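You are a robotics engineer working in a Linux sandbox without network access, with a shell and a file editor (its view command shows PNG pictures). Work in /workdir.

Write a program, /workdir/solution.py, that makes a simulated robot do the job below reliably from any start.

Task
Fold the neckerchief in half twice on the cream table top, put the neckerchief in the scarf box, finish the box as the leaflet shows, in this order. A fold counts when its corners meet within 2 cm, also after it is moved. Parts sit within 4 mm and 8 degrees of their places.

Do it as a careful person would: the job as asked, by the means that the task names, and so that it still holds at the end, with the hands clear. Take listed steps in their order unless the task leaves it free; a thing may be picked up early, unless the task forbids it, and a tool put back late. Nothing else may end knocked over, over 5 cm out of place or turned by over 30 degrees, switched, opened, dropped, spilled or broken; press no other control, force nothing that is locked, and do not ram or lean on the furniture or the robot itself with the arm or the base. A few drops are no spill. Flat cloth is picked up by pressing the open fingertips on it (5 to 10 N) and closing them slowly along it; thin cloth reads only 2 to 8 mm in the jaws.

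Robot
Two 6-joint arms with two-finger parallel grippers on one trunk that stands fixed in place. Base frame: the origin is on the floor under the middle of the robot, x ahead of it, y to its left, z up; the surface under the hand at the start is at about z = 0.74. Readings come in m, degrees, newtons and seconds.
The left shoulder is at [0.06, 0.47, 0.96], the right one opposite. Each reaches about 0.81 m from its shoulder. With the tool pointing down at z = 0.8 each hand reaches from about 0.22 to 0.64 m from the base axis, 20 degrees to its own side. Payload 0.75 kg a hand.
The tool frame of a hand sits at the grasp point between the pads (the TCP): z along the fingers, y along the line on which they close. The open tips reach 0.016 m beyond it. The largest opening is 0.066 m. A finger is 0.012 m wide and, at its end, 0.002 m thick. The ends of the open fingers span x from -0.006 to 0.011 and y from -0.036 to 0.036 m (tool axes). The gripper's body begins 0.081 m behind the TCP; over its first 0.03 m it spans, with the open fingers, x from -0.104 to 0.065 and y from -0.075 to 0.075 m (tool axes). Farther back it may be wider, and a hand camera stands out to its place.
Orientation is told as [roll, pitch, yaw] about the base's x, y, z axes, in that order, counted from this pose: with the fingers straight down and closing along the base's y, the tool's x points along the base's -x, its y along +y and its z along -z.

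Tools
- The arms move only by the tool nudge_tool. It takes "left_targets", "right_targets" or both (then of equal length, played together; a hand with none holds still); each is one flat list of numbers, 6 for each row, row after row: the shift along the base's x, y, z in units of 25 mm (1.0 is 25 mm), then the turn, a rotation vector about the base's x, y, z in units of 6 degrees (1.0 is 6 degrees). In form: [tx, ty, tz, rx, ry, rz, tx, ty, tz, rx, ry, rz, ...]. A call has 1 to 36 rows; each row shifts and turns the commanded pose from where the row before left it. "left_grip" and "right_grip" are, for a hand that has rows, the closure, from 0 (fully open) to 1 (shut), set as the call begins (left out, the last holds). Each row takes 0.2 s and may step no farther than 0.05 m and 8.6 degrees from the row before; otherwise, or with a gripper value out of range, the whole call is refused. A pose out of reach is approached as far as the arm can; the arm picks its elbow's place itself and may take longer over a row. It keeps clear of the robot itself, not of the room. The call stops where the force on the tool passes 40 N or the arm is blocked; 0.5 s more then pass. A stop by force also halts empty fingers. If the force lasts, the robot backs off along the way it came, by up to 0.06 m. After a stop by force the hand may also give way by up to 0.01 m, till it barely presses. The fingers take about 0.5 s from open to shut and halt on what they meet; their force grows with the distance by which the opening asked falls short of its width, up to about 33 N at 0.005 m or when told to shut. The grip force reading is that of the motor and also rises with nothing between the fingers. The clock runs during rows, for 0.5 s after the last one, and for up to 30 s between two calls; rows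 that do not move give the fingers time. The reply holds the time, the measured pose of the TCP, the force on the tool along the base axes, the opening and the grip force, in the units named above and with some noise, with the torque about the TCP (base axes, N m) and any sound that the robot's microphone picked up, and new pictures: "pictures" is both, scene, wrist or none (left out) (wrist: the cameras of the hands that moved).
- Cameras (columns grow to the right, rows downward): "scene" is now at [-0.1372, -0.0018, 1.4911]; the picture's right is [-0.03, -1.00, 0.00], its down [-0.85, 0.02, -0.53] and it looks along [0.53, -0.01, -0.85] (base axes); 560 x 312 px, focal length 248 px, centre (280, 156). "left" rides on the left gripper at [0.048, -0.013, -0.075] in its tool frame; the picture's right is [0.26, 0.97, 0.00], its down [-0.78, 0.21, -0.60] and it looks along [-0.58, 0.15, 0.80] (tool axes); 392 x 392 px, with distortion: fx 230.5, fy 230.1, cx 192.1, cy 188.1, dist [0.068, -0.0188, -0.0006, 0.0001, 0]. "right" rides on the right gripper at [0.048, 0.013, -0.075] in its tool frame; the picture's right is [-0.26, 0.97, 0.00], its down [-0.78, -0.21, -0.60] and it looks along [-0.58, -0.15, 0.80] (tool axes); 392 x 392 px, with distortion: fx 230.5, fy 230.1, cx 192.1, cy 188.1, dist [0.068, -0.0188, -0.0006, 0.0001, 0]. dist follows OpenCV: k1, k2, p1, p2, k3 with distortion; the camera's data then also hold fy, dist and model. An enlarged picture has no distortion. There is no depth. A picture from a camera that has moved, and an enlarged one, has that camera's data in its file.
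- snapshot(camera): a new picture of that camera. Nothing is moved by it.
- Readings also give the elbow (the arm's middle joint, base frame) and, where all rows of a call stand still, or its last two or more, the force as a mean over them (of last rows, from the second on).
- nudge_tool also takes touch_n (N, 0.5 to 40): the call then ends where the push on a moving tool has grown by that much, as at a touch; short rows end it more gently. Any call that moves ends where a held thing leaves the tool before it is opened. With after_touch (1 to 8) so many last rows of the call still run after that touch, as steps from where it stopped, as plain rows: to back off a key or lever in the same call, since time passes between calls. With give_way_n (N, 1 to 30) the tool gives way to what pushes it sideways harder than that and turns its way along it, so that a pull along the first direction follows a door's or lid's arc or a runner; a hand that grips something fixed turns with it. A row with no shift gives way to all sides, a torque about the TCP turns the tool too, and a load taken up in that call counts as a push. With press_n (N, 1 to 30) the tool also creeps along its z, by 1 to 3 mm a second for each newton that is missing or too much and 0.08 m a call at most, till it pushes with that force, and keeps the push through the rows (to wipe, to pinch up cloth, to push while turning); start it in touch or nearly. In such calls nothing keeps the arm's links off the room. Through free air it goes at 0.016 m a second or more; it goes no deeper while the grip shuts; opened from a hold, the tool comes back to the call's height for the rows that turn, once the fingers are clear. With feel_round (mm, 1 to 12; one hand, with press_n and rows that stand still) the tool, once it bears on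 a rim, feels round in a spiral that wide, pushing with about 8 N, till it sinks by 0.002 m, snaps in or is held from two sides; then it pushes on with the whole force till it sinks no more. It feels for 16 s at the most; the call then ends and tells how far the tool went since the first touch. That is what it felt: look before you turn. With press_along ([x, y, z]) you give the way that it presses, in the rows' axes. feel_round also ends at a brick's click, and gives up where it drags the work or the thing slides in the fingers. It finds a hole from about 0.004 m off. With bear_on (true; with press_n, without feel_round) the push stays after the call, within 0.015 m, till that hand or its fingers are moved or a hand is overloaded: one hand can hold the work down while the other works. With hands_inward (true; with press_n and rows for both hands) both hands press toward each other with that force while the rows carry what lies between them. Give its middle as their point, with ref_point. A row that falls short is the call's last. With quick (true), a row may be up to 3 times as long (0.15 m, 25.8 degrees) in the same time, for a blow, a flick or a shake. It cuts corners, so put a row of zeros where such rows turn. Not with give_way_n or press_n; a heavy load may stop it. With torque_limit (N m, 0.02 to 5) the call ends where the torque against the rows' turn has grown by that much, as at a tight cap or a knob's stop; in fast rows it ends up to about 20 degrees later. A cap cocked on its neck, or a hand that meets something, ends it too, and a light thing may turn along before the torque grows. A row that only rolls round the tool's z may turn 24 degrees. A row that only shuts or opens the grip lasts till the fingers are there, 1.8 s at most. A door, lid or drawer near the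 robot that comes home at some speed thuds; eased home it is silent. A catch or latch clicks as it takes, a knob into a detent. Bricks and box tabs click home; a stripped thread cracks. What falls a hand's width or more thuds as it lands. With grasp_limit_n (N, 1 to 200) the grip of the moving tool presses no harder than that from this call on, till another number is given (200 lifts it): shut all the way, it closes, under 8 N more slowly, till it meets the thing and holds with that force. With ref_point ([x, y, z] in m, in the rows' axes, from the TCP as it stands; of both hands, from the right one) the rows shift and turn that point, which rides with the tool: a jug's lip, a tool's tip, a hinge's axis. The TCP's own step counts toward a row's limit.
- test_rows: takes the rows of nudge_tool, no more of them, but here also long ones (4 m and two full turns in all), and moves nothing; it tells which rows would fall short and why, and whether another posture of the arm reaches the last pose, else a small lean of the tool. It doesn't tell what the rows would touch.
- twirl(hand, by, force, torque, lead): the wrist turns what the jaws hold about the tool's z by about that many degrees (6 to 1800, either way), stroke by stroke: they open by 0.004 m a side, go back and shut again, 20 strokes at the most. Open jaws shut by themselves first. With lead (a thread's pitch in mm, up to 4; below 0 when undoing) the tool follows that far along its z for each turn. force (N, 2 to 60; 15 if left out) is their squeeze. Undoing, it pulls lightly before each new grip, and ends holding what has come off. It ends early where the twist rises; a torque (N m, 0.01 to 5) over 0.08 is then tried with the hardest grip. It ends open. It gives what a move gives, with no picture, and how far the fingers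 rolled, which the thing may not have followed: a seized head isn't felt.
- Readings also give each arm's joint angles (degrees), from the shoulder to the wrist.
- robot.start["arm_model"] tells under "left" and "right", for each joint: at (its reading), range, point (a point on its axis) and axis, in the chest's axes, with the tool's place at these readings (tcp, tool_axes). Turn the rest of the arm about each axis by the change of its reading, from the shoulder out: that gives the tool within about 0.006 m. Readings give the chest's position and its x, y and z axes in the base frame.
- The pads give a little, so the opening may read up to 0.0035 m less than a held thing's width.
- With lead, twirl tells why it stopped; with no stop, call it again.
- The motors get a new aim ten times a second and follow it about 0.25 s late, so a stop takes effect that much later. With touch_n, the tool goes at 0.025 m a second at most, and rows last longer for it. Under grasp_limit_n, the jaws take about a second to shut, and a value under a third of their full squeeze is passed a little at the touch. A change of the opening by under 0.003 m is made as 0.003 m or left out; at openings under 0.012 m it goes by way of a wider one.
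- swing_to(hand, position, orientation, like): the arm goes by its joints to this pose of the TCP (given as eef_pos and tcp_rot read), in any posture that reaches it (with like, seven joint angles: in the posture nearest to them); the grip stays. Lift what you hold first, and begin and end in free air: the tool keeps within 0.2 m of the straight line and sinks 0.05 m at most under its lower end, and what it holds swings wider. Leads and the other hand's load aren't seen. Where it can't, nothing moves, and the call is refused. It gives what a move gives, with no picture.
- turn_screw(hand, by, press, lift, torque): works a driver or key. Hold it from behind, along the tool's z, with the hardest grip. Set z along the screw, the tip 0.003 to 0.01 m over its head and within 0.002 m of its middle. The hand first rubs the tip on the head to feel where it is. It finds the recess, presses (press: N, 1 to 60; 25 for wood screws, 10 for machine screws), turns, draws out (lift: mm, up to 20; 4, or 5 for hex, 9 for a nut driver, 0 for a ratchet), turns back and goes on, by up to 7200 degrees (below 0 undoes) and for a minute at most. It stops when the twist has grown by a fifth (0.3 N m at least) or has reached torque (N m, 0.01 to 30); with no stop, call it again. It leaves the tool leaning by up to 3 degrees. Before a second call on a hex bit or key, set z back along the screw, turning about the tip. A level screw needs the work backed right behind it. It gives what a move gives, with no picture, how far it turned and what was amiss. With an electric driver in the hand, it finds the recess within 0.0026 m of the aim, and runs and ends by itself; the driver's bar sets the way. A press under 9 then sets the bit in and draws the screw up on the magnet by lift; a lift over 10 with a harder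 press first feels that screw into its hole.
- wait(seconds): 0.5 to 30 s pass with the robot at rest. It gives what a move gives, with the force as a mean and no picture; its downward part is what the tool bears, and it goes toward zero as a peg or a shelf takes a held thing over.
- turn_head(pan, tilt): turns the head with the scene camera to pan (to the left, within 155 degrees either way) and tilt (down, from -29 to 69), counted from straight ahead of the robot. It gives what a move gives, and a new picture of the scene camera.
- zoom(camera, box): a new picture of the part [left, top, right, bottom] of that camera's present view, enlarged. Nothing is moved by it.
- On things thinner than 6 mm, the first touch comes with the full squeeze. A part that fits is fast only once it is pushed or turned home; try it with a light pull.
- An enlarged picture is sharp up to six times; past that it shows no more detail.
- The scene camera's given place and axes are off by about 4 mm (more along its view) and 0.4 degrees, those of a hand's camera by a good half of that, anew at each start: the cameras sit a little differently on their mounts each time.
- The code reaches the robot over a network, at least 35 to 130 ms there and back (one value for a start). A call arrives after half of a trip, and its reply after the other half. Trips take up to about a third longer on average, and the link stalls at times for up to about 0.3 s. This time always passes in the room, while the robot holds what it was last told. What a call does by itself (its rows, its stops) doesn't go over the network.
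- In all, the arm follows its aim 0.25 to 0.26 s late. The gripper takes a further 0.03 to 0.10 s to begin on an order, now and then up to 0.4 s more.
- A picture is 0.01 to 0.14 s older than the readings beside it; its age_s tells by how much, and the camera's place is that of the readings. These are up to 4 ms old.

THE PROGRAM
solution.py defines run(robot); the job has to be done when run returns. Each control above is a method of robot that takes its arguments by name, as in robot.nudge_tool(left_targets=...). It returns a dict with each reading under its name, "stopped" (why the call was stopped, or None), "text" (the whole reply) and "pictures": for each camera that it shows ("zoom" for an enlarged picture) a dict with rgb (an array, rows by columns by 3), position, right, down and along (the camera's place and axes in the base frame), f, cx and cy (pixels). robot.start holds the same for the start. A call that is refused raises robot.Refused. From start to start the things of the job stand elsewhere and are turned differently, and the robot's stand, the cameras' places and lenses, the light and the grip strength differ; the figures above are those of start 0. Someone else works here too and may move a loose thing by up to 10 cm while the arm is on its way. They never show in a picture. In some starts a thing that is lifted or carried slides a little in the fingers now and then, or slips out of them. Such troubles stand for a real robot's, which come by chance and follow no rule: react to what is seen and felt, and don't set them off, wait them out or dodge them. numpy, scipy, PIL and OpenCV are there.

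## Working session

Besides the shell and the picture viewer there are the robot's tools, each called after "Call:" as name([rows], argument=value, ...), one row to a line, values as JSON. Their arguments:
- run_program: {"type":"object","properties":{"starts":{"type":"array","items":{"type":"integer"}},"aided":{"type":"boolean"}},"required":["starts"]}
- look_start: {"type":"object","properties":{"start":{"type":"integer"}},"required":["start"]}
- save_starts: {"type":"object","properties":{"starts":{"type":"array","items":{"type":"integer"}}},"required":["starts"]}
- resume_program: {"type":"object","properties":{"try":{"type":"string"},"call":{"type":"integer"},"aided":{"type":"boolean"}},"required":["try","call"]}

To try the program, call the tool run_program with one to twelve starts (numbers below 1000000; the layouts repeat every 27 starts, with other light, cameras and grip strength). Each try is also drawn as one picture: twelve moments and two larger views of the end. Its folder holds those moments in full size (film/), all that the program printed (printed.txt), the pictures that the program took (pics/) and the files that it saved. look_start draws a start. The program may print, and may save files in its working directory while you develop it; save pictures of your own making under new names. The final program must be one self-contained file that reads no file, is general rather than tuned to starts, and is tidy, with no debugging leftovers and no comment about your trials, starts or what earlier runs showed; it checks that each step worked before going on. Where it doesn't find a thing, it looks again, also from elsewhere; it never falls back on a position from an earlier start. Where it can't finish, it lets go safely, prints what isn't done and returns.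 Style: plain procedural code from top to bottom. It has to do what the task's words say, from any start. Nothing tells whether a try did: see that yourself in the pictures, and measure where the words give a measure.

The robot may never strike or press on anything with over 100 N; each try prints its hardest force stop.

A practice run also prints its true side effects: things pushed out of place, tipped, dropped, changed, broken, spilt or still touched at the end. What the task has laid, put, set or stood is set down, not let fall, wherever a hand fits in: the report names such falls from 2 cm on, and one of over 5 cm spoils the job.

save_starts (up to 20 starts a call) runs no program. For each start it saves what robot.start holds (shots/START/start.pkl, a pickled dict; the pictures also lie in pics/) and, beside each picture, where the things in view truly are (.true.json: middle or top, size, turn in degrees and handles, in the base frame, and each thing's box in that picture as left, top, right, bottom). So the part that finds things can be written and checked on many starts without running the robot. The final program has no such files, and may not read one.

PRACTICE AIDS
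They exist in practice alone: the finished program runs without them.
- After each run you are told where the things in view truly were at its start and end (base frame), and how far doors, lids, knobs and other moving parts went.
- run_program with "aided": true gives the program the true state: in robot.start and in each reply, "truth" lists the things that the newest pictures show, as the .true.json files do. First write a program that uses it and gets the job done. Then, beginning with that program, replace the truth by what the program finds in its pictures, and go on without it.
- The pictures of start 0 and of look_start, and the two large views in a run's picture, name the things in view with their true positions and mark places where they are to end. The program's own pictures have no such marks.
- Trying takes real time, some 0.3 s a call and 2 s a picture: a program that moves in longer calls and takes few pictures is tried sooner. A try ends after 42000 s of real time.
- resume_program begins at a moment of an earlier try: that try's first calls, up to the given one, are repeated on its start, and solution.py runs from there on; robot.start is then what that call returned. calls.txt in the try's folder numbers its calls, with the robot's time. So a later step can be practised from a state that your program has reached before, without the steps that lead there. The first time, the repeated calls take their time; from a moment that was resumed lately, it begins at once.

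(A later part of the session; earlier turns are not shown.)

```bash
cd /workdir; ls dev tmp runs | head -200; wc -l dev/p*.py; cat dev/m_x.py
```

```text
dev:
arm.py
base0.py
build.py
ed.py
m_cal.py
m_g.py
m_look.py
m_x.py
m_y.py
mock.py
off.py
p1_core.py
p2_calib.py
p3_see.py
p4_gifts.py
p5_lid.py
p6_print.py
p7_cloth.py
p7b_fold.py
p8_dev.py
vis.py
x_util.py

runs:
002_start1
004_start1
005_start1
006_start1
007_start1
008_start1
008_start55
009_start1003
009_start2005
009_start3009
009_start4020
010_start1
011_start1
011_start20
011_start21
011_start3
012_start1
013_start1
014_start1
015_start1
016_start1
017_start1
018_start1
019_start1
020_start1
021_start1
022_start1
023_start1
024_start1
025_start1
026_start1
027_start1
028_start1
029_start1
030_start1
031_start1
032_start1
033_start1
034_start1
035_start1
036_start1
037_start12
037_start15
037_start21
037_start25
037_start3
037_start8
038_start3
039_start3
040_start3
041_start3
042_start3
043_start3
044_start3
045_start0
045_start12
045_start16
045_start23
045_start4
045_start9
046_start12
046_start19
046_start23
046_start4
046_start5
046_start9
047_start19
048_start4
049_start19
050_start4
051_start19
052_start19
053_start19
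054_start19
055_start19
056_start19
057_start19
058_start19
059_start19
060_start19
061_start19
062_start19
063_start19
064_start19
065_start19
066_start19
067_start19
068_start19
069_start19
070_start19
071_start19
072_start19
073_start19
074_start19
075_start19
076_start19
077_start19
078_start19
079_start19
080_start19
081_start19
082_start19
083_start19
084_start19
085_start19
086_start19
087_start19
088_start19
089_start19
090_start19

tmp:
a.png
b.png
c.png
c1.py
c2.py
c3.py
e.py
l1.py
l2.py
l3.py
last.sh
lay.py
m0.png
m12.png
m24.png
m_arch.py
m_carry.py
m_takes.py
many.py
mg.py
mock
mont.py
multi.py
p7b_old.py
pk.py
r1.py
show.py
t1.py
t2.py
t3.py
t4.py
t5.py
t6.py
t7.py
t8.py
t9.py
tips.py
v.py
x_util_old.py
  437 dev/p1_core.py
  218 dev/p2_calib.py
  124 dev/p3_see.py
  331 dev/p4_gifts.py
  173 dev/p5_lid.py
  193 dev/p6_print.py
  246 dev/p7_cloth.py
  188 dev/p7b_fold.py
   69 dev/p8_dev.py
 1979 total
OPT.update(layB=[(.235,.195,-55,.195,95),(.155,.17,-55,.17,100),(.08,.13,-55,.13,95),(.038,.09,-50,.09,78),(.018,.055,-42,.055,60),(.006,.03,-34,.032,50),(0,.018,-28,.02,44)])
OPT['far lean']=0
def xy_drawn(tag):
    c=oc()
    if c is not None: note('DRAWN',tag,((c-C0[0])[:,:2]*1000).round().ravel())
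def read_fold():
    plan=see_cloth()
    if 'MOCK' in globals():
        globals().update(close_look=lambda h,p,xy:xy,edge_step=lambda *a:(0,.008,.003)); return plan,np.array([.451,-.049]),np.array([0,1.]),np.array([.265,-.045])
    edge=[e for e in by_edges(flat_part(plan)) if (3,0) in e and (3,2) in e][0]; sh=edge_middle(plan,edge); fold=edge[3,2]
    al=unit(sh[1])*np.sign(sh[1][1]); rim=on_sheet(sh,(CLOTH/2,0)); inner=on_sheet(fold,(CLOTH/2,NODES[2])); spine=inner+unit(fold[2])*cloth_ends(plan,inner,fold[2])
    return plan,rim,al,spine
@guarded
def run(V):
    lay_out(); park(*HANDS); near,far='left','right'
    plan,rim,al,spine=read_fold(); C0[0]=oc(); yaw=bearing(al)-90; out=heading(yaw)
    ok=pinch_step(far,plan,rim,out); V.append(hand_view(far)); xy_drawn('far')
    if ok:
        hover({near:(spine+out*.011+al*.016,yaw-180,5)},.1); xy=close_look(near,plan,spine+out*.011); xy=spine+out*.011 if xy is None else xy
        press_on({near:(xy+al*.018,yaw-180,5)},.002); length=(W['far tips']-tips(near))[:2]@out; gather([near]); lift(HANDS,.03); note('lifted',[opening(h) for h in HANDS]); xy_drawn('lifted')
        note('length',length); W['length']=length
        ok=second_hang(near,far,length); V.append(hand_view(far)); V.append(hand_view(near))
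        note('ok',ok and second_lay(near,far,length))
    if opening(far)<.01: still(HANDS,3,dict.fromkeys(HANDS,.04))
    park(*HANDS); meet('fold2'); V.append(see_cloth()['view']); mark('fold2')
```

```bash
cd /workdir; cat dev/p1_core.py
```

```text
"""Folds the neckerchief twice, packs it and five small gifts into the scarf box, and puts the lid on.

All lengths are in metres in the base frame and all angles in degrees, joint angles (radians) apart.
"""
import cv2
import numpy as np
from scipy.ndimage import map_coordinates
from scipy.optimize import least_squares
from scipy.spatial import ConvexHull
from scipy.spatial.transform import Rotation

HANDS = ("left", "right")
SIDE = {"left": 1, "right": -1}
OTHER = {"left": "right", "right": "left"}
JOINTS = [0, 1, 3, 4, 5, 6]                 # the third of the seven readings is no joint
UP = np.array([0.0, 0.0, 1.0])
FINGERS_DOWN = np.diag([-1.0, 1.0, -1.0])
TIP = 0.016                                 # fingertips beyond the TCP
JAWS = 0.066                                # widest opening

W = {}                                      # the robot, its last reply and all that has been measured


class Trouble(Exception):
    """A step that cannot be finished."""


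# ---------------------------------------------------------------- geometry

def unit(v):
    v = np.asarray(v, float)
    return v / max(np.linalg.norm(v), 1e-12)


def dist(a, b):
    return float(np.linalg.norm(np.asarray(a, float) - np.asarray(b, float)))


def wrap(angle, period=360.0):
    return (angle + period / 2) % period - period / 2


def heading(angle):
    return np.array([np.cos(np.radians(angle)), np.sin(np.radians(angle))])


def bearing(v):
    return float(np.degrees(np.arctan2(v[1], v[0])))


def turn(rotvec):
    return cv2.Rodrigues(np.asarray(rotvec, float))[0]


def turn_of(matrix):
    return Rotation.from_matrix(matrix).as_rotvec()


def frame(position, rotation=None):
    T = np.eye(4)
    T[:3, 3] = position
    if rotation is not None:
        T[:3, :3] = rotation
    return T


def apply(T, points):
    return np.asarray(points, float) @ T[:3, :3].T + T[:3, 3]


def shifted(T, by):
    return frame(T[:3, 3] + by, T[:3, :3])


def above(xy, height):
    """The point that lies `height` over the table at xy."""
    return np.array([xy[0], xy[1], W["table"] + height])


def flat_frame(place, height=0.0):
    """The frame of a thing that lies level at place = (x, y, yaw)."""
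    return frame(above(place, height), turn(UP * np.radians(place[2])))


def tool_pose(point, yaw, lean=0.0, toward=None, depth=TIP):
    """The TCP pose that has the point `depth` along the fingers at `point`.

    The jaws close across the direction `yaw`; the fingers lean by `lean` toward the direction `toward`.
    """
    axis = np.append(heading((yaw if toward is None else toward) - 90), 0)
    R = turn(axis * np.radians(lean)) @ turn(UP * np.radians(yaw)) @ FINGERS_DOWN
    return frame(np.asarray(point, float) - depth * R[:, 2], R)


def between(A, B, t):
    R = turn(t * turn_of(B[:3, :3] @ A[:3, :3].T)) @ A[:3, :3]
    return frame(A[:3, 3] * (1 - t) + B[:3, 3] * t, R)


def gap(A, B):
    """The distance and the angle between two poses."""
    return dist(A[:3, 3], B[:3, 3]), float(np.degrees(np.linalg.norm(turn_of(B[:3, :3] @ A[:3, :3].T))))


# ---------------------------------------------------------------- the arms

def load_arms(start):
    chest = np.array(start["chest position"])
    for hand in HANDS:
        model = start["arm_model"][hand]
        W[hand] = {
            "at": np.radians(model["at"])[JOINTS],
            "range": np.radians(model["range"])[JOINTS],
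            "axes": np.array([unit(model["axis"][j]) for j in JOINTS]),
            "points": np.array(model["point"])[JOINTS] + chest,
            "tool": frame(model["tcp"] + chest, Rotation.from_matrix(np.array(model["tool_axes"]).T).as_matrix()),
            "offsets": np.zeros(6),         # true joint angles minus their readings
            "base": np.eye(4),              # true place of the whole arm, from its given one
            "mount": np.eye(4),             # true place of the hand's camera, from its given one
        }


def chain(hand, q):
    """The tool pose at the joint angles q, with each joint's axis and a point on it."""
    arm, T, axes, points = W[hand], np.eye(4), [], []
    for axis, point, angle in zip(arm["axes"], arm["points"], q - arm["at"]):
        axes.append(T[:3, :3] @ axis)
        points.append(apply(T, point))
        R = turn(axis * angle)
        T = T @ frame(point - R @ point, R)
    return T @ arm["tool"], np.array(axes), np.array(points)


def shoulder(hand):
    return W[hand]["points"][1]


def outward(hand, point):
    """The direction from the hand's shoulder to a point."""
    return bearing(np.asarray(point)[:2] - shoulder(hand)[:2])


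def solve_arm(hand, goal, seed=None, margin=3.0):
    """True joint angles, elbow up, that give the pose; None if the arm cannot take it."""
    goal = np.linalg.inv(W[hand]["base"]) @ goal
    if seed is None:
        waist = np.radians(outward(hand, goal[:3, 3] - 0.2 * goal[:3, 2])) * W[hand]["axes"][0][2]
        q = np.array([waist, 0.3, 1.4, 0.0, 1.2, 0.0])
        T, axes, _ = chain(hand, q)
        x = turn(np.cross(goal[:3, 2], T[:3, 2])) @ goal[:3, 0]
        q[5] = np.arctan2(np.cross(T[:3, 0], x) @ axes[5], T[:3, 0] @ x)
    else:
        q = np.array(seed)
    for _ in range(40):
        T, axes, points = chain(hand, q)
        error = np.r_[goal[:3, 3] - T[:3, 3], 0.2 * turn_of(goal[:3, :3] @ T[:3, :3].T)]
        if np.linalg.norm(error) < 2e-5:
            break
        J = np.vstack([np.cross(axes, T[:3, 3] - points).T, 0.2 * axes.T])
        step = np.linalg.solve(J.T @ J + 1e-5 * np.eye(6), J.T @ error)
        q += step * min(1.0, 0.3 / np.abs(step).max())
    else:
        return None
    if seed is None:
        q[5] = wrap(q[5], 2 * np.pi)
    low, high = W[hand]["range"].T
    room = np.radians(margin)
    if (q < low + room).any() or (q > high - room).any():
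        return None
    if q[2] < np.radians(20) + room or q[2] > np.radians(155):
        return None                         # stretched or folded up
    if margin >= 0 and (q[4] < np.radians(12) or abs(q[3]) > np.radians(100)):
        return None                         # close to a wrist flip
    return q


def reaches(hand, *poses, margin=3.0):
    """Whether the arm can pass through these poses, one after the other."""
    q = None
    for T in poses:
        q = solve_arm(hand, T, q, margin)
        if q is None:
            return False
    return True


def read_joints(hand, reply=None):
    return np.radians((reply or W["reply"])[hand + "_joint angles"])[JOINTS]


def read_pose(hand, reply=None):
    reply = reply or W["reply"]
    R = Rotation.from_euler("xyz", reply[hand + "_tcp_rot"], degrees=True).as_matrix()
    return frame(reply[hand + "_eef_pos"], R @ FINGERS_DOWN)


def correction(hand, q, errors):
    """What takes a pose as read at the joint readings q to the true one."""
    return errors["base"] @ chain(hand, q + errors["offsets"])[0] @ np.linalg.inv(chain(hand, q)[0])


def pose(hand):
    """The true pose of the TCP."""
    return correction(hand, read_joints(hand), W[hand]) @ read_pose(hand)


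def tips(hand):
    return apply(pose(hand), [0, 0, TIP])


def opening(hand):
    return W["reply"][hand + "_grip_width"]


# ---------------------------------------------------------------- moving

def nudge(rows, grips=None, **options):
    """One call of nudge_tool. rows: for each hand (n, 6) steps in metres and radians; grips: openings."""
    scale = np.array([1 / 0.025] * 3 + [np.degrees(1) / 6] * 3)
    for hand, steps in rows.items():
        options[hand + "_targets"] = (np.asarray(steps, float) * scale).ravel().tolist()
    for hand, width in (grips or {}).items():
        options[hand + "_grip"] = float(np.clip(1 - width / JAWS, 0, 1))
    W["reply"] = W["robot"].nudge_tool(**options)
    return W["reply"]


def still(hands, count=1, grips=None, **options):
    return nudge({hand: np.zeros((count, 6)) for hand in hands}, grips, **options)


def play(postures, rest=0, grips=None, **options):
    """Takes the arms through true joint angles, one set a row, and then rests for some rows."""
    rows = {}
    for hand, path in postures.items():
        poses = [chain(hand, q - W[hand]["offsets"])[0] for q in path]
        poses.insert(0, chain(hand, read_joints(hand))[0])
        poses[0][:3, 3] = read_pose(hand)[:3, 3]
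        rows[hand] = [np.r_[B[:3, 3] - A[:3, 3], turn_of(B[:3, :3] @ A[:3, :3].T)] for A, B in zip(poses, poses[1:])]
        rows[hand] += [np.zeros(6)] * rest
    count = len(next(iter(rows.values())))
    calls = -(-count // 36)
    for k, part in enumerate(np.array_split(np.arange(count), calls)):
        chosen = {key: value for key, value in options.items() if key != "pictures" or k == calls - 1}
        reply = nudge({hand: [steps[i] for i in part] for hand, steps in rows.items()}, grips, **chosen)
        if reply["stopped"]:
            break
    return reply


def posture(hand):
    return read_joints(hand) + W[hand]["offsets"]


def glide(paths, step=0.03, **options):
    """Moves each hand along straight lines through its list of poses; the hands keep time."""
    now = {hand: pose(hand) for hand in paths}
    postures = {hand: [posture(hand)] for hand in paths}
    for goals in zip(*paths.values()):
        gaps = [gap(now[hand], goal) for hand, goal in zip(paths, goals)]
        count = int(np.ceil(max(max(d / step, a / (18.0 if options.get("quick") else 7.0), 0.01) for d, a in gaps)))
        for hand, goal in zip(paths, goals):
            for i in range(1, count + 1):
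                q = solve_arm(hand, between(now[hand], goal, i / count), postures[hand][-1], margin=-3.0)
                if q is None:
                    raise Trouble(f"the {hand} arm cannot follow its path")
                postures[hand].append(q)
            now[hand] = goal
    return play({hand: path[1:] for hand, path in postures.items()}, **options)


def swing(goals, step=0.04, **options):
    """Moves the hands by their joints to these poses, never lower on the way than at the lower end."""
    ends = {}
    for hand, goal in goals.items():
        ends[hand] = solve_arm(hand, goal, margin=0.0)
        if ends[hand] is None:
            raise Trouble(f"the {hand} arm cannot reach {np.round(goal[:3, 3], 2)}")
    t = np.linspace(0, 1, 25)[:, None]
    count = 1
    for hand, end in ends.items():
        poses = [chain(hand, q)[0] for q in posture(hand) * (1 - t) + end * t]
        pace = max(max(d / step, a / 7.5) for d, a in map(gap, poses, poses[1:]))
        count = max(count, int(np.ceil(pace * 24)))
    postures = {}
    for hand, end in ends.items():
        t = np.linspace(0, 1, count + 1)[1:, None]
        floor = min(pose(hand)[2, 3], goals[hand][2, 3])
        postures[hand] = []
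        for q in posture(hand) * (1 - t) + end * t:
            T = W[hand]["base"] @ chain(hand, q)[0]
            raised = solve_arm(hand, shifted(T, UP * (floor - T[2, 3])), q, -3.0) if T[2, 3] < floor else None
            postures[hand].append(q if raised is None else raised)
    return play(postures, **options)


def settle(goals, within=0.002, tries=3, **options):
    """Corrects what sag and friction have left between the hands and their goals."""
    for _ in range(tries):
        off = [hand for hand in goals if gap(pose(hand), goals[hand])[0] > within]
        if not off:
            break
        glide({hand: [goals[hand]] for hand in off}, step=0.01, rest=1, **options)


def rest_pose(hand):
    return tool_pose(shoulder(hand) + [0.24, 0.2 * SIDE[hand], 0.06], 0)


def park(*hands, **options):
    """Takes the hands up and out to the sides, where they hide nothing from the head camera."""
    hands = [hand for hand in hands if gap(pose(hand), rest_pose(hand))[0] > 0.03]
    low = {hand: [shifted(pose(hand), UP * (W["table"] + 0.13 - tips(hand)[2]))]
           for hand in hands if tips(hand)[2] < W["table"] + 0.11}
    low = {hand: path for hand, path in low.items() if reaches(hand, pose(hand), *path, margin=-3.0)}
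    if low:
        glide(low)
    if hands:
        swing({hand: rest_pose(hand) for hand in hands}, **options)


# ---------------------------------------------------------------- the cameras

def given_frame(picture):
    axes = np.stack([picture["right"], picture["down"], picture["along"]], 1)
    return frame(picture["position"], Rotation.from_matrix(axes).as_matrix())


def view_of(picture, camera):
    """A picture together with the true place of its camera."""
    view = {"rgb": picture["rgb"], "camera": camera, "given": given_frame(picture), "dist": picture.get("dist"),
            "f": np.array([picture["f"], picture.get("fy", picture["f"])]),
            "centre": np.array([picture["cx"], picture["cy"]])}
    if camera != "scene":
        view["q"] = read_joints(camera)
        view["tool"] = pose(camera)
        view["opening"] = opening(camera)
    view["T"] = camera_frame(view, W[camera])
    return view


def camera_frame(view, errors):
    T = view["given"] @ errors["mount"]
    return T if view["camera"] == "scene" else correction(view["camera"], view["q"], errors) @ T


def distort(view, xy):
    if view["dist"] is None:
        return xy
    k1, k2, p1, p2, k3 = view["dist"]
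    x, y = xy[..., 0], xy[..., 1]
    r = np.minimum(x * x + y * y, 2.5)
    gain = 1 + k1 * r + k2 * r ** 2 + k3 * r ** 3
    return np.stack([x * gain + 2 * p1 * x * y + p2 * (r + 2 * x * x),
                     y * gain + p1 * (r + 2 * y * y) + 2 * p2 * x * y], -1)


def project(view, points, T=None):
    """Pixel coordinates of points; the middle of the first pixel is (0.5, 0.5)."""
    T = view["T"] if T is None else T
    local = (np.asarray(points, float) - T[:3, 3]) @ T[:3, :3]
    return distort(view, local[..., :2] / np.maximum(local[..., 2:], 1e-3)) * view["f"] + view["centre"]


def rays(view, pixels):
    seen = (np.asarray(pixels, float) - view["centre"]) / view["f"]
    xy = seen.copy()
    for _ in range(6):
        xy += seen - distort(view, xy)
    return np.concatenate([xy, np.ones_like(xy[..., :1])], -1) @ view["T"][:3, :3].T


def on_level(view, pixels, height):
    """Where the rays through these pixels pass at `height` over the table."""
    way, eye = rays(view, pixels), view["T"][:3, 3]
    return eye + way * ((W["table"] + height - eye[2]) / np.minimum(way[..., 2:], -1e-3))


def sample(image, pixels):
    return map_coordinates(image, [pixels[..., 1] - 0.5, pixels[..., 0] - 0.5], order=1, mode="nearest")


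def in_picture(view, pixels, border=1):
    rows, columns = view["rgb"].shape[:2]
    return ((pixels > border) & (pixels < np.array([columns, rows]) - border)).all(-1)


def look():
    W["overview"] = view_of(W["robot"].snapshot(camera="scene")["pictures"]["scene"], "scene")
    return W["overview"]


def look_at(points, border=0.02):
    """An enlarged picture from the head camera that shows these points and a border round them."""
    wide = W["overview"]
    points = np.atleast_2d(points)
    pixels = project(wide, np.vstack([points + d for d in np.vstack([np.eye(3), -np.eye(3)]) * border]))
    size = np.array(wide["rgb"].shape[1::-1])
    half = size / 2 * np.clip((np.ptp(pixels, axis=0) / size).max(), 1 / 6, 0.9)
    middle = np.clip((pixels.min(0) + pixels.max(0)) / 2, half, size - half)
    box = np.round(np.r_[middle - half, middle + half]).astype(int).tolist()
    return view_of(W["robot"].zoom(camera="scene", box=box)["pictures"]["zoom"], "scene")


def hand_view(hand):
    """The picture that came with the last reply, or a new one."""
    pictures = W["reply"]["pictures"]
    return view_of((pictures if hand in pictures else W["robot"].snapshot(camera=hand)["pictures"])[hand], hand)


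def plan_of(view, low, high, height, cell):
    """The picture redrawn from above at `height` over the table: rows go with x, columns with y."""
    x, y = np.meshgrid(np.arange(low[0], high[0], cell), np.arange(low[1], high[1], cell), indexing="ij")
    pixels = project(view, np.stack([x, y, np.full_like(x, W["table"] + height)], -1))
    where = (pixels - 0.5).astype(np.float32)
    return cv2.remap(view["rgb"], where[..., 0], where[..., 1], cv2.INTER_LINEAR), in_picture(view, pixels)


def learn_tint(view):
    """Notes the colour of the cream table top in this camera: colours are told relative to it."""
    rgb, seen = plan_of(view, (0.25, -0.6), (0.7, 0.6), 0.0, 0.005)
    colours = rgb[seen].astype(float)
    light = colours[:, 1] > 0.7 * np.percentile(colours[:, 1], 90)
    W[view["camera"]]["tint"] = np.median(colours[light], 0)


def colour(view, rgb=None, blur=0.8):
    """Redness, blueness and lightness (logarithms; the table top has zero of each)."""
    rgb = cv2.GaussianBlur((view["rgb"] if rgb is None else rgb).astype(np.float32), (0, 0), blur)
    tint = W[view["camera"]]["tint"]
    r, g, b = np.moveaxis(np.log(rgb / tint + 0.04), -1, 0) - np.log(1.04)
    return r - g, b - g, np.maximum(np.maximum(r, g), b)


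def navy(view, rgb=None):
    red, blue, light = colour(view, rgb)
    return (blue - red > 0.4) & (red < 0.05) & (blue > 0.25) & (light < -0.1)
```

```bash
cd /workdir; cat dev/p6_print.py dev/p7_cloth.py
```

```text
# ---------------------------------------------------------------- reading the neckerchief's print

CLOTH = 0.39                                # length of a side
LYING = 0.002                               # height of the cloth's upper face on the table
CELL = 0.002


def ink_of_print(u, v):
    """The print at the distances u and v from two edges: 1 is white, 0 red and -1 blue."""
    inside = np.minimum(np.minimum(u, CLOTH - u), np.minimum(v, CLOTH - v))
    i, j = np.round((u - CLOTH / 2) / 0.03), np.round((v - CLOTH / 2) / 0.03)
    off = abs(u - CLOTH / 2 - 0.03 * i) + abs(v - CLOTH / 2 - 0.03 * j)
    dots = np.where((i + j) % 2, off < 0.008, 0.6 * (off < 0.0035)) * (inside > 0.06)
    return dots + (abs(inside - 0.0172) < 0.0033) - 1.0 * (abs(inside - 0.0455) < 0.0055)


def soft_print(blur):
    """The blurred print, one cell a millimetre."""
    if ("print", blur) not in W:
        u, v = (np.mgrid[:round(CLOTH * 1000), :round(CLOTH * 1000)] + 0.5) / 1000
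        W["print", blur] = cv2.GaussianBlur(ink_of_print(u, v).astype(np.float32), (0, 0), blur * 1000)
    return W["print", blur]


def cloth_plan(view, low, high, height=LYING, cell=CELL):
    """The inks that a picture shows between two corners of the table, redrawn from above."""
    fine, seen = plan_of(view, low, np.asarray(high) + 1e-6, height, cell / 2)
    red, blue, light = colour(view, fine, 0.5)
    if view["camera"] != "scene":           # the black fingers hide what is behind them
        seen &= cv2.dilate(((light < -1.1) & (red < 0.3) & (blue < 0.3)).astype(np.uint8), np.ones((5, 5))) == 0
    ink = np.clip((0.8 - red) / 0.6, 0, 1) * np.clip((0.28 - blue) / 0.08, -1, 1)
    rows, columns = np.array(ink.shape) // 2 * 2
    ink, red, seen, dark = (cv2.resize(part[:rows, :columns].astype(np.float32), (columns // 2, rows // 2), interpolation=cv2.INTER_AREA)
                            for part in (ink * seen, cloth_red(view, fine) & seen, seen, light < -0.9))
    return {"ink": ink, "red": red > 0.5, "seen": seen > 0.9, "dark": dark, "low": np.asarray(low) + cell / 4, "cell": cell}


def plan_at(plan, points, blur):
    """The blurred ink at these points of the table, and how well they are seen."""
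    if blur not in plan:
        plan[blur] = [cv2.GaussianBlur(plan[part].astype(np.float32), (0, 0), blur / plan["cell"]) for part in ("ink", "seen")]
    return [map_coordinates(part, ((points - plan["low"]) / plan["cell"]).T, order=1) for part in plan[blur]]


def print_misses(plan, sheet, uv, blur):
    """How the plan differs from the print at the cloth points uv, laid out by sheet = (corner, way of u, way of v)."""
    ink, seen = plan_at(plan, on_sheet(sheet, uv), blur)
    due = map_coordinates(soft_print(blur + 0.0003), uv.T * 1000 - 0.5, order=1, mode="nearest")
    return (ink - seen * due) / max(np.linalg.norm(seen * due), 1e-3) + (seen.mean() < 0.4) / np.sqrt(len(uv))


def on_sheet(sheet, uv):
    return sheet[0] + np.asarray(uv, float) @ sheet[1:]


def patch(u_range, v_range):
    return np.mgrid[u_range[0]:u_range[1]:0.0025, v_range[0]:v_range[1]:0.0025].reshape(2, -1).T


def fit_print(plan, sheet, uv, blurs=(0.003, 0.0015)):
    """Shifts, turns and shears the sheet till its print matches the plan at uv; gives it with what is left over."""
    middle = uv.mean(0)

    def laid(x):
        ways = np.array([heading(x[2]) * x[4], heading(x[3]) * x[5]])
        return np.vstack([x[:2] - middle @ ways, ways])
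    x = np.r_[on_sheet(sheet, middle), bearing(sheet[1]), bearing(sheet[2]), 1.0, 1.0]
    for blur in blurs:
        x = least_squares(lambda x: np.r_[print_misses(plan, laid(x), uv, blur), 2.0 * (x[4:] - 1)], x,
                          x_scale=[1e-3, 1e-3, 1.0, 1.0, 0.02, 0.02], max_nfev=12).x
    return laid(x), float((print_misses(plan, laid(x), uv, blurs[-1]) ** 2).sum())


CORNER_PATCH = patch((0.006, 0.085), (0.006, 0.085))


def find_corners(plan, limit=0.5):
    """The cloth's corners that lie flat and in sight, clearest first: (sheet, how badly the print matches)."""
    ink = cv2.GaussianBlur(plan["ink"], (0, 0), 0.002 / plan["cell"])
    reach = int(0.1 / plan["cell"])
    grid = np.stack(np.mgrid[-reach:reach + 1, -reach:reach + 1], -1) * plan["cell"]
    halves = {1: [], -1: []}
    for angle in range(0, 360, 6):
        for side, misses in halves.items():
            u, v = grid @ heading(angle), grid @ heading(angle + 90 * side)
            used = ((v > 0.005) & (v < np.minimum(u, 0.062)) & (u < 0.085)).astype(np.float32)
            due = used * map_coordinates(soft_print(0.0023), [u * 1000, v * 1000], order=1, mode="nearest")
            misses.append(1 + (cv2.filter2D(ink * ink, -1, used) - 2 * cv2.filter2D(ink, -1, due)) / (due ** 2).sum())
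    first, second = np.array(halves[1]), np.array(halves[-1])
    both = np.array([first + np.roll(second, -k, 0) + 0.02 * abs(k - 15) for k in range(12, 19)])
    best = both.min((0, 1)) / 2
    fits = []
    while best.min() < limit + 0.25 and len(fits) < 8:
        i, j = np.unravel_index(best.argmin(), best.shape)
        k, angle = np.unravel_index(both[:, :, i, j].argmin(), both.shape[:2])
        sheet = np.array([plan["low"] + plan["cell"] * np.array([i, j]), heading(6 * angle), heading(6 * (angle + 12 + k))])
        fits.append(fit_print(plan, sheet, CORNER_PATCH))
        cv2.circle(best, (int(j), int(i)), int(0.035 / plan["cell"]), 9.0, -1)
    corners = []
    for sheet, miss in sorted(fits, key=lambda fit: fit[1]):
        if miss < limit and abs(sheet[1] @ sheet[2]) < 0.42 and all(dist(sheet[0], other[0]) > 0.025 for other, _ in corners):
            corners.append((sheet, miss))
    return corners


NODES = np.linspace(0.03, CLOTH - 0.03, 7)  # the print is followed from node to node


def node_patch(node):
    return patch(*np.clip(NODES[list(node), None] + [-0.045, 0.045], [0.006, 0.08], [CLOTH - 0.08, CLOTH - 0.006]))


def follow_print(plan, corner):
    """How the cloth lies as far as its print can be followed from a corner: a sheet for each node (i, j)."""
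    sheets, waiting, tried = {}, [(0.0, (0, 0), corner)], []
    while waiting:
        waiting.sort(key=lambda entry: -entry[0])
        _, node, guess = waiting.pop()
        if node in sheets or tried.count(node) > 1:
            continue
        tried.append(node)
        sheet, miss = fit_print(plan, guess, node_patch(node), (0.004, 0.002))
        uv = NODES[list(node)]
        if miss < 0.3 and dist(on_sheet(sheet, uv), on_sheet(guess, uv)) < 0.01 and abs(sheet[1] @ sheet[2]) < 0.45:
            sheets[node] = sheet
            waiting += [(miss, (node[0] + i, node[1] + j), sheet) for i, j in ((1, 0), (0, 1), (-1, 0), (0, -1))
                        if 0 <= node[0] + i < len(NODES) and 0 <= node[1] + j < len(NODES)]
    return sheets


def flat_part(plan):
    """The largest part of the cloth that can be followed from one of its corners."""
    best = {}
    for corner, _ in find_corners(plan, 0.4):
        if all(dist(on_sheet(sheet, NODES[list(node)]), corner[0]) > 0.06 for node, sheet in best.items()):
            best = max(best, follow_print(plan, corner), key=len)
    return best


def by_edges(sheets):
    """The same sheets four times, told from each edge in turn; the next edge begins where this one ends."""
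    edges = [sheets]
    for _ in range(3):
        edges.append({(j, len(NODES) - 1 - i): np.array([on_sheet(sheet, (CLOTH, 0)), sheet[2], -sheet[1]])
                      for (i, j), sheet in edges[-1].items()})
    return edges


def cloth_middle():
    """The y on which the cloth is spread: between box and lid, and as nearly ahead of the robot as can be."""
    return W["cloth middle"]


def see_cloth():
    """The plan of the table's middle, from the head camera."""
    low, high = np.array([0.2, cloth_middle() - 0.3]), np.array([0.68, cloth_middle() + 0.3])
    view = look_at([above((x, y), 0.0) for x in (low[0] + 0.02, high[0]) for y in (low[1], high[1])], 0.0)
    plan = cloth_plan(view, low, high)
    plan["view"] = view  # DEV
    return plan


def cloth_outline(plan):
    """The outline of the largest piece of cloth in the plan, as cells and as a filled mask."""
    filled = np.zeros(plan["red"].shape, np.uint8)
    closed = cv2.morphologyEx(plan["red"].astype(np.uint8), cv2.MORPH_CLOSE, np.ones((5, 5)))
    outlines = cv2.findContours(closed, cv2.RETR_EXTERNAL, cv2.CHAIN_APPROX_NONE)[0]
    if not outlines or max(map(cv2.contourArea, outlines)) * plan["cell"] ** 2 < 0.002:
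        raise Trouble("the neckerchief is not in sight")
    outline = max(outlines, key=cv2.contourArea)
    return outline[:, 0, ::-1], cv2.drawContours(filled, [outline], -1, 1, -1)


def edge_spots(plan, way):
    """Places where the white stripe runs along the cloth's outline, farthest in this way first: (xy, way of the stripe)."""
    filled = cloth_outline(plan)[1]
    depth = cv2.distanceTransform(filled, cv2.DIST_L2, 5) * plan["cell"]
    cells = np.argwhere((depth > 0.011) & (depth < 0.021))
    white = np.maximum(plan["ink"], 0) * (depth > 0.004)
    steps = np.linspace(-0.022, 0.022, 12)[:, None] / plan["cell"]
    ways = COMPASS[:18]
    lines = [np.moveaxis(cells[:, None] + steps * along, -1, 0) for along in ways]
    stripe = np.array([map_coordinates(white, line, order=1).mean(1) for line in lines])
    on_cloth = np.array([np.minimum(map_coordinates(depth, line, order=1).min(1) / 0.006, 1) for line in lines])
    scores = 0.05 * np.minimum(stripe / 0.6, 1) + 0.03 * on_cloth + cells @ way * plan["cell"]
    spots = []
    for k in np.argsort(-scores.max(0)):
        xy = plan["low"] + cells[k] * plan["cell"]
        if len(spots) < 8 and all(dist(xy, other) > 0.03 for other, _ in spots):
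            spots.append((xy, ways[scores[:, k].argmax()]))
    return spots


# ---------------------------------------------------------------- holding the cloth

CLOTH_SQUEEZE = 7
PINCH_SPAN = 0.045
CORNER_HOLD = np.array([0.031, 0.015])      # along the edge on which the jaws close, and in from it


def holds_cloth(*hands):
    return all(opening(hand) > 0.0012 for hand in hands)


def pinch_choice(hand, xy, way, wish=None):
    """(cost, yaw, lean) of the easiest pinch at xy that closes along `way`; the cost is infinite if there is none."""
    best = (np.inf, 0.0, 0.0)
    out = outward(hand, xy)
    for yaw in (out + wrap(bearing(way) + side - out) for side in (90, -90)):
        ahead = 1 if abs(yaw - out) < 90 else -1
        for lean in np.array([0, 6, 12, -8, 18, 24, -16, 30, 36]) * ahead:
            T = tool_pose(above(xy, 0.0), yaw, lean)
            if clearance(gripper_points(T, PINCH_SPAN), np.array([PLATE])) > 0.012 and reaches(hand, T, shifted(T, UP * 0.08)):
                best = min(best, (abs(lean) / 15 + abs(yaw - (out if wish is None else wish)) / 90, yaw, lean))
                break
    return best


def hover(spots, aside=0.0):
    """Brings the open hands over their spots (xy, yaw, lean), each from its own side, and has their cameras look."""
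    goals = {hand: tool_pose(above(xy, 0.075), yaw, lean) for hand, (xy, yaw, lean) in spots.items()}
    if aside:
        swing({hand: shifted(T, [0, aside * SIDE[hand], 0.03]) for hand, T in goals.items()})
    swing(goals, grips={hand: JAWS for hand in spots}, rest=2, pictures="wrist")


def close_look(hand, plan, xy):
    """Where the hand's picture shows the bit of cloth that the plan has at xy; None if it is no longer there."""
    view = hand_view(hand)
    close = cloth_plan(view, xy - 0.12, xy + 0.12)
    points = xy + patch((-0.09, 0.09), (-0.09, 0.09))
    points = points[np.linalg.norm(points - xy, axis=1) < 0.09]
    shift = np.zeros(2)
    for blur in (0.005, 0.002):
        due = plan_at(plan, points, blur)[0]

        def misses(shift):
            ink, seen = plan_at(close, points + shift, blur)
            return (ink - seen * due) / max(np.linalg.norm(seen * due), 1e-3)
        shift = least_squares(lambda shift: np.r_[misses(shift), 10 * shift], shift, x_scale=1e-3, max_nfev=12).x
    note("close look", hand, shift * 1000, "%.2f" % (misses(shift) ** 2).sum())
    dump("close_" + hand, (view, plan["view"], xy))
    return xy + shift if (misses(shift) ** 2).sum() < 0.6 and np.linalg.norm(shift) < 0.012 else None


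def come_down(goals, span):
    """Lowers the hands to their goals in steps that never go back up, so that the joints' friction keeps its way."""
    for attempt in range(3):
        glide({hand: [shifted(T, UP * 0.04)] for hand, T in goals.items()}, step=0.02, grips=span if isinstance(span, dict) else dict.fromkeys(goals, span))
        for room in (0.029, 0.021, 0.015, 0.01, 0.006, 0.003):
            glide({hand: [shifted(T, UP * min(room, pose(hand)[2, 3] - T[2, 3] - 0.0015))] for hand, T in goals.items()}, step=0.015)
        note("down", [(pose(hand) - T)[:3, 3] * 1000 for hand, T in goals.items()])
        if all(abs((pose(hand) - T)[:3, 3] @ T[:3, 1]) < 0.002 for hand, T in goals.items()):
            break


def press_on(spots, high=0.0, span=PINCH_SPAN, force=7):
    """Presses the open fingertips evenly on the cloth at each spot (xy, yaw, lean)."""
    come_down({hand: tool_pose(above(xy, 0.002 + high), yaw, lean) for hand, (xy, yaw, lean) in spots.items()}, span)
    still(spots, 8, press_n=force, press_along=[0, 0, -1])
    level = {hand: np.r_[0, 0, 0, np.cross(UP, pose(hand)[:3, 1]) * pose(hand)[2, 1]] for hand in spots}
    nudge({hand: [row] + [np.zeros(6)] * 3 for hand, row in level.items()}, press_n=force, press_along=[0, 0, -1])
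    note("pressed", [(tips(hand) - above(spots[hand][0], 0)) * 1000 for hand in spots])
    peek("pressed", spots)
    for hand, (_, yaw, _) in spots.items():
        W[hand]["yaw"] = yaw


def slide(hand, way, length, force=4):
    """Slides the fingertips along the table, pressing on it, till they have really gone this far."""
    start = tips(hand)[:2]
    for _ in range(8):
        left = length - (tips(hand)[:2] - start) @ way
        if left < 0.002:
            return True
        count = int(np.ceil(min(left, 0.016) / 0.002))
        nudge({hand: [np.r_[way * 0.002, 0, 0, 0, 0]] * count}, press_n=force, press_along=[0, 0, -1])
        note("slide", (tips(hand) - above(start, 0)) * 1000, W["reply"][hand + "_ft_force"])
    return False


def gather(hands, force=7):
    """Shuts the pressing fingers slowly."""
    still(hands, 10, {hand: 0 for hand in hands}, press_n=force, press_along=[0, 0, -1], grasp_limit_n=CLOTH_SQUEEZE)
    for squeeze in (CLOTH_SQUEEZE + 2, CLOTH_SQUEEZE + 5):
        stuck = [hand for hand in hands if opening(hand) > 0.0055]
        if stuck:
            note("stuck", [opening(hand) for hand in hands])
            still(stuck, 5, {hand: 0 for hand in stuck}, press_n=force, grasp_limit_n=squeeze)
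    note("pinched", [(hand, opening(hand)) for hand in hands])
    peek("pinched", hands)


def pinch(spots, high=0.0, span=PINCH_SPAN, force=7):
    """Pinches the cloth at each spot (xy, yaw, lean) and lifts a little; tells whether the hands have it."""
    press_on(spots, high, span, force)
    gather(list(spots), force)
    lift(spots, 0.04)
    note("lifted", [opening(hand) for hand in spots])
    return holds_cloth(*spots)


def leaning_poses(hand, points, sideways):
    """Tool poses for (x, y, height, yaw) of the fingertips, leaning outward or sideways as far as the reach asks for."""
    def toward(xy):
        return -90 * SIDE[hand] if sideways else outward(hand, xy)
    leans = [0]
    for *xy, height, yaw in points:
        out = outward(hand, xy)             # the motors' aim lies above and beyond the sagging hand
        poses = ((lean, tool_pose(above(xy, height), yaw, lean, toward(xy))) for lean in range(max(leans[-1] - 8, 0), 110, 4))
        leans.append(next((lean for lean, T in poses if reaches(hand, T, shifted(T, np.r_[0.012 * heading(out), 0.025]), margin=5)), None))
        if leans[-1] is None:
            raise Trouble(f"the {hand} arm cannot carry the cloth to {np.round([*xy, height], 2)}")
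    leans, steps = np.array(leans[1:]), np.arange(len(points))
    leans = (leans - 6 * abs(steps[:, None] - steps)).max(1)
    leans = np.convolve(np.pad(leans, 1, "edge"), [0.25, 0.5, 0.25], "valid")
    return [tool_pose(above(xy, height), yaw, lean, toward(xy)) for (*xy, height, yaw), lean in zip(points, leans)]


def haul(paths, pace=0.03, sideways=False, **options):
    """Takes the fingertips through (x, y, height, yaw); tells whether the cloth is still in them."""
    points = {hand: [np.r_[tips(hand) - UP * W["table"], W[hand]["yaw"]]] for hand in paths}
    for goals in zip(*paths.values()):
        count = int(max(max(dist(points[hand][-1][:3], goal[:3]) / pace, abs(points[hand][-1][3] - goal[3]) / 6)
                        for hand, goal in zip(paths, goals))) + 1
        for hand, goal in zip(paths, goals):
            points[hand] += list(np.linspace(points[hand][-1], goal, count + 1)[1:])
    for hand, way in points.items():        # the wrist does not roll all the way round
        for point in way[1:]:
            point[3] = np.clip(point[3], outward(hand, point) - 160, outward(hand, point) + 160)
    glide({hand: leaning_poses(hand, way[1:], sideways) for hand, way in points.items()}, step=max(pace, 0.046), **options)
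    for hand, way in points.items():
        W[hand]["yaw"] = way[-1][3]
    return holds_cloth(*paths)


def haul_both(path, half, yaws, line="cloth middle", **options):
    """Takes both hands, `half` to either side of the cloth's middle line, through (x, height)."""
    return haul({hand: [(x, W[line] + SIDE[hand] * half, height, yaws[hand]) for x, height in path] for hand in HANDS},
                **options)


def let_go(*hands):
    """Lowers what the hands hold of the cloth, opens them and lifts them off."""
    high = [hand for hand in hands if holds_cloth(hand) and opening(hand) < 0.02 and tips(hand)[2] > W["table"] + 0.05]
    if high:
        haul({hand: [(*tips(hand)[:2], 0.04 + BOX_HIGH * (clearance([above(tips(hand), 0)], blocks_but("cloth")) < 0.04),
                      W[hand]["yaw"])] for hand in high})
    still(hands, 3, {hand: 0.035 for hand in hands})
    glide({hand: [shifted(pose(hand), -0.07 * pose(hand)[:3, 2])] for hand in hands}, step=0.015)


# ---------------------------------------------------------------- spreading the cloth

def flipped(sheet):
    return sheet[[0, 2, 1]]


def corner_grip(hand, plan, sheet):
    """The pinch (xy, yaw, lean) at a flat corner, along whichever edge suits the hand better, and the sheet along that edge."""
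    choices = []
    for way in (sheet, flipped(sheet)):
        cost, yaw, lean = pinch_choice(hand, on_sheet(way, CORNER_HOLD), way[1])
        choices.append((cost + 4 * (print_misses(plan, way, patch((0.006, 0.065), (0.006, 0.03)), 0.002) ** 2).sum(), yaw, lean, way))
    cost, yaw, lean, way = min(choices, key=lambda choice: choice[0])
    return (on_sheet(way, CORNER_HOLD), yaw, lean) if cost < np.inf else None, way


def edge_grips(hand, plan, way):
    """Pinches (xy, yaw, lean) that the hand can make on the cloth's edge, farthest in this way first."""
    spots = [(xy, *pinch_choice(hand, xy, along)) for xy, along in edge_spots(plan, way)]
    return [(xy, yaw, lean) for xy, cost, yaw, lean in spots if cost < 2.8]


def take_tip(hand, way):
    """Pinches the corner that trails the hanging cloth in this way. Gives where it lay, or None."""
    for attempt in range(3):
        park(hand)
        plan = see_cloth()
        outline = plan["low"] + cloth_outline(plan)[0] * plan["cell"]
        last = (outline @ way).max()
        corners = [sheet for sheet, _ in find_corners(plan, 0.42) if sheet[0] @ way > last - 0.04]
        spot, sheet = corner_grip(hand, plan, corners[0]) if corners and attempt == 0 else (None, None)
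        if spot is not None:
            hover({hand: spot})
            xy = close_look(hand, plan, spot[0])
            spot = spot if xy is None else (xy, *spot[1:])
        else:
            spots = [spot for spot in edge_grips(hand, plan, way) if spot[0] @ way > last - 0.08]
            if not spots:
                return None
            spot = spots[attempt // 2 % len(spots)]
            hover({hand: spot})
        dump("tip", (plan["view"], corners, spot))
        note("tip", hand, len(corners), spot)
        if pinch({hand: spot}):
            return spot[0]
    return None


def hang_by_two_corners(attempt):
    """From any heap: gets a corner into each hand, two that are neighbours. Gives the hands' yaws, or None.

    Hung from a point of its edge, the cloth ends in a corner; hung from that point and that corner, in the next one.
    """
    y = cloth_middle()
    spots = edge_grips("left", see_cloth(), heading(125))
    if not spots:
        return None
    hover({"left": spots[attempt % len(spots)]})
    if not pinch({"left": spots[attempt % len(spots)]}, 0.005):
        return None
    end = np.array([0.62, y + 0.25])
    if not haul({"left": [(*tips("left")[:2], 0.3, W["left"]["yaw"]), (0.27, -0.06, 0.55, -66)]}, rest=4):
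        return None
    if not haul({"left": [(0.3, -0.035, 0.53, -60), (*end, 0.08, -25)]}, rest=1):
        return None
    way = unit([0.27, -0.06] - end)
    tip = take_tip("right", way)
    if tip is None:
        return None
    mark("PC")
    half = 0.47 * (dist(end, tip) + 0.02)
    yaws = {"left": -45, "right": W["right"]["yaw"] + 90 - bearing(-way)}
    if not haul_both([(0.42, 0.2), (0.24, 0.42)], half, yaws, rest=4) or not haul_both([(0.28, 0.35), (0.58, 0.08)], half, yaws):
        return None
    let_go("left")
    if take_tip("left", heading(180)) is None or not holds_cloth("right"):
        return None
    return {"left": W["left"]["yaw"] - 45, "right": yaws["right"]}


def lay_away(yaws):
    """Lets the cloth hang from two corners and lays it out away from the robot."""
    haul_both([(0.4, 0.2), (0.2, 0.43)], 0.15, yaws, rest=4)
    mark("hang1")
    haul_both([(0.21, 0.39), (0.29, 0.35), (0.63, 0.035)], 0.15, yaws, rest=1)
```

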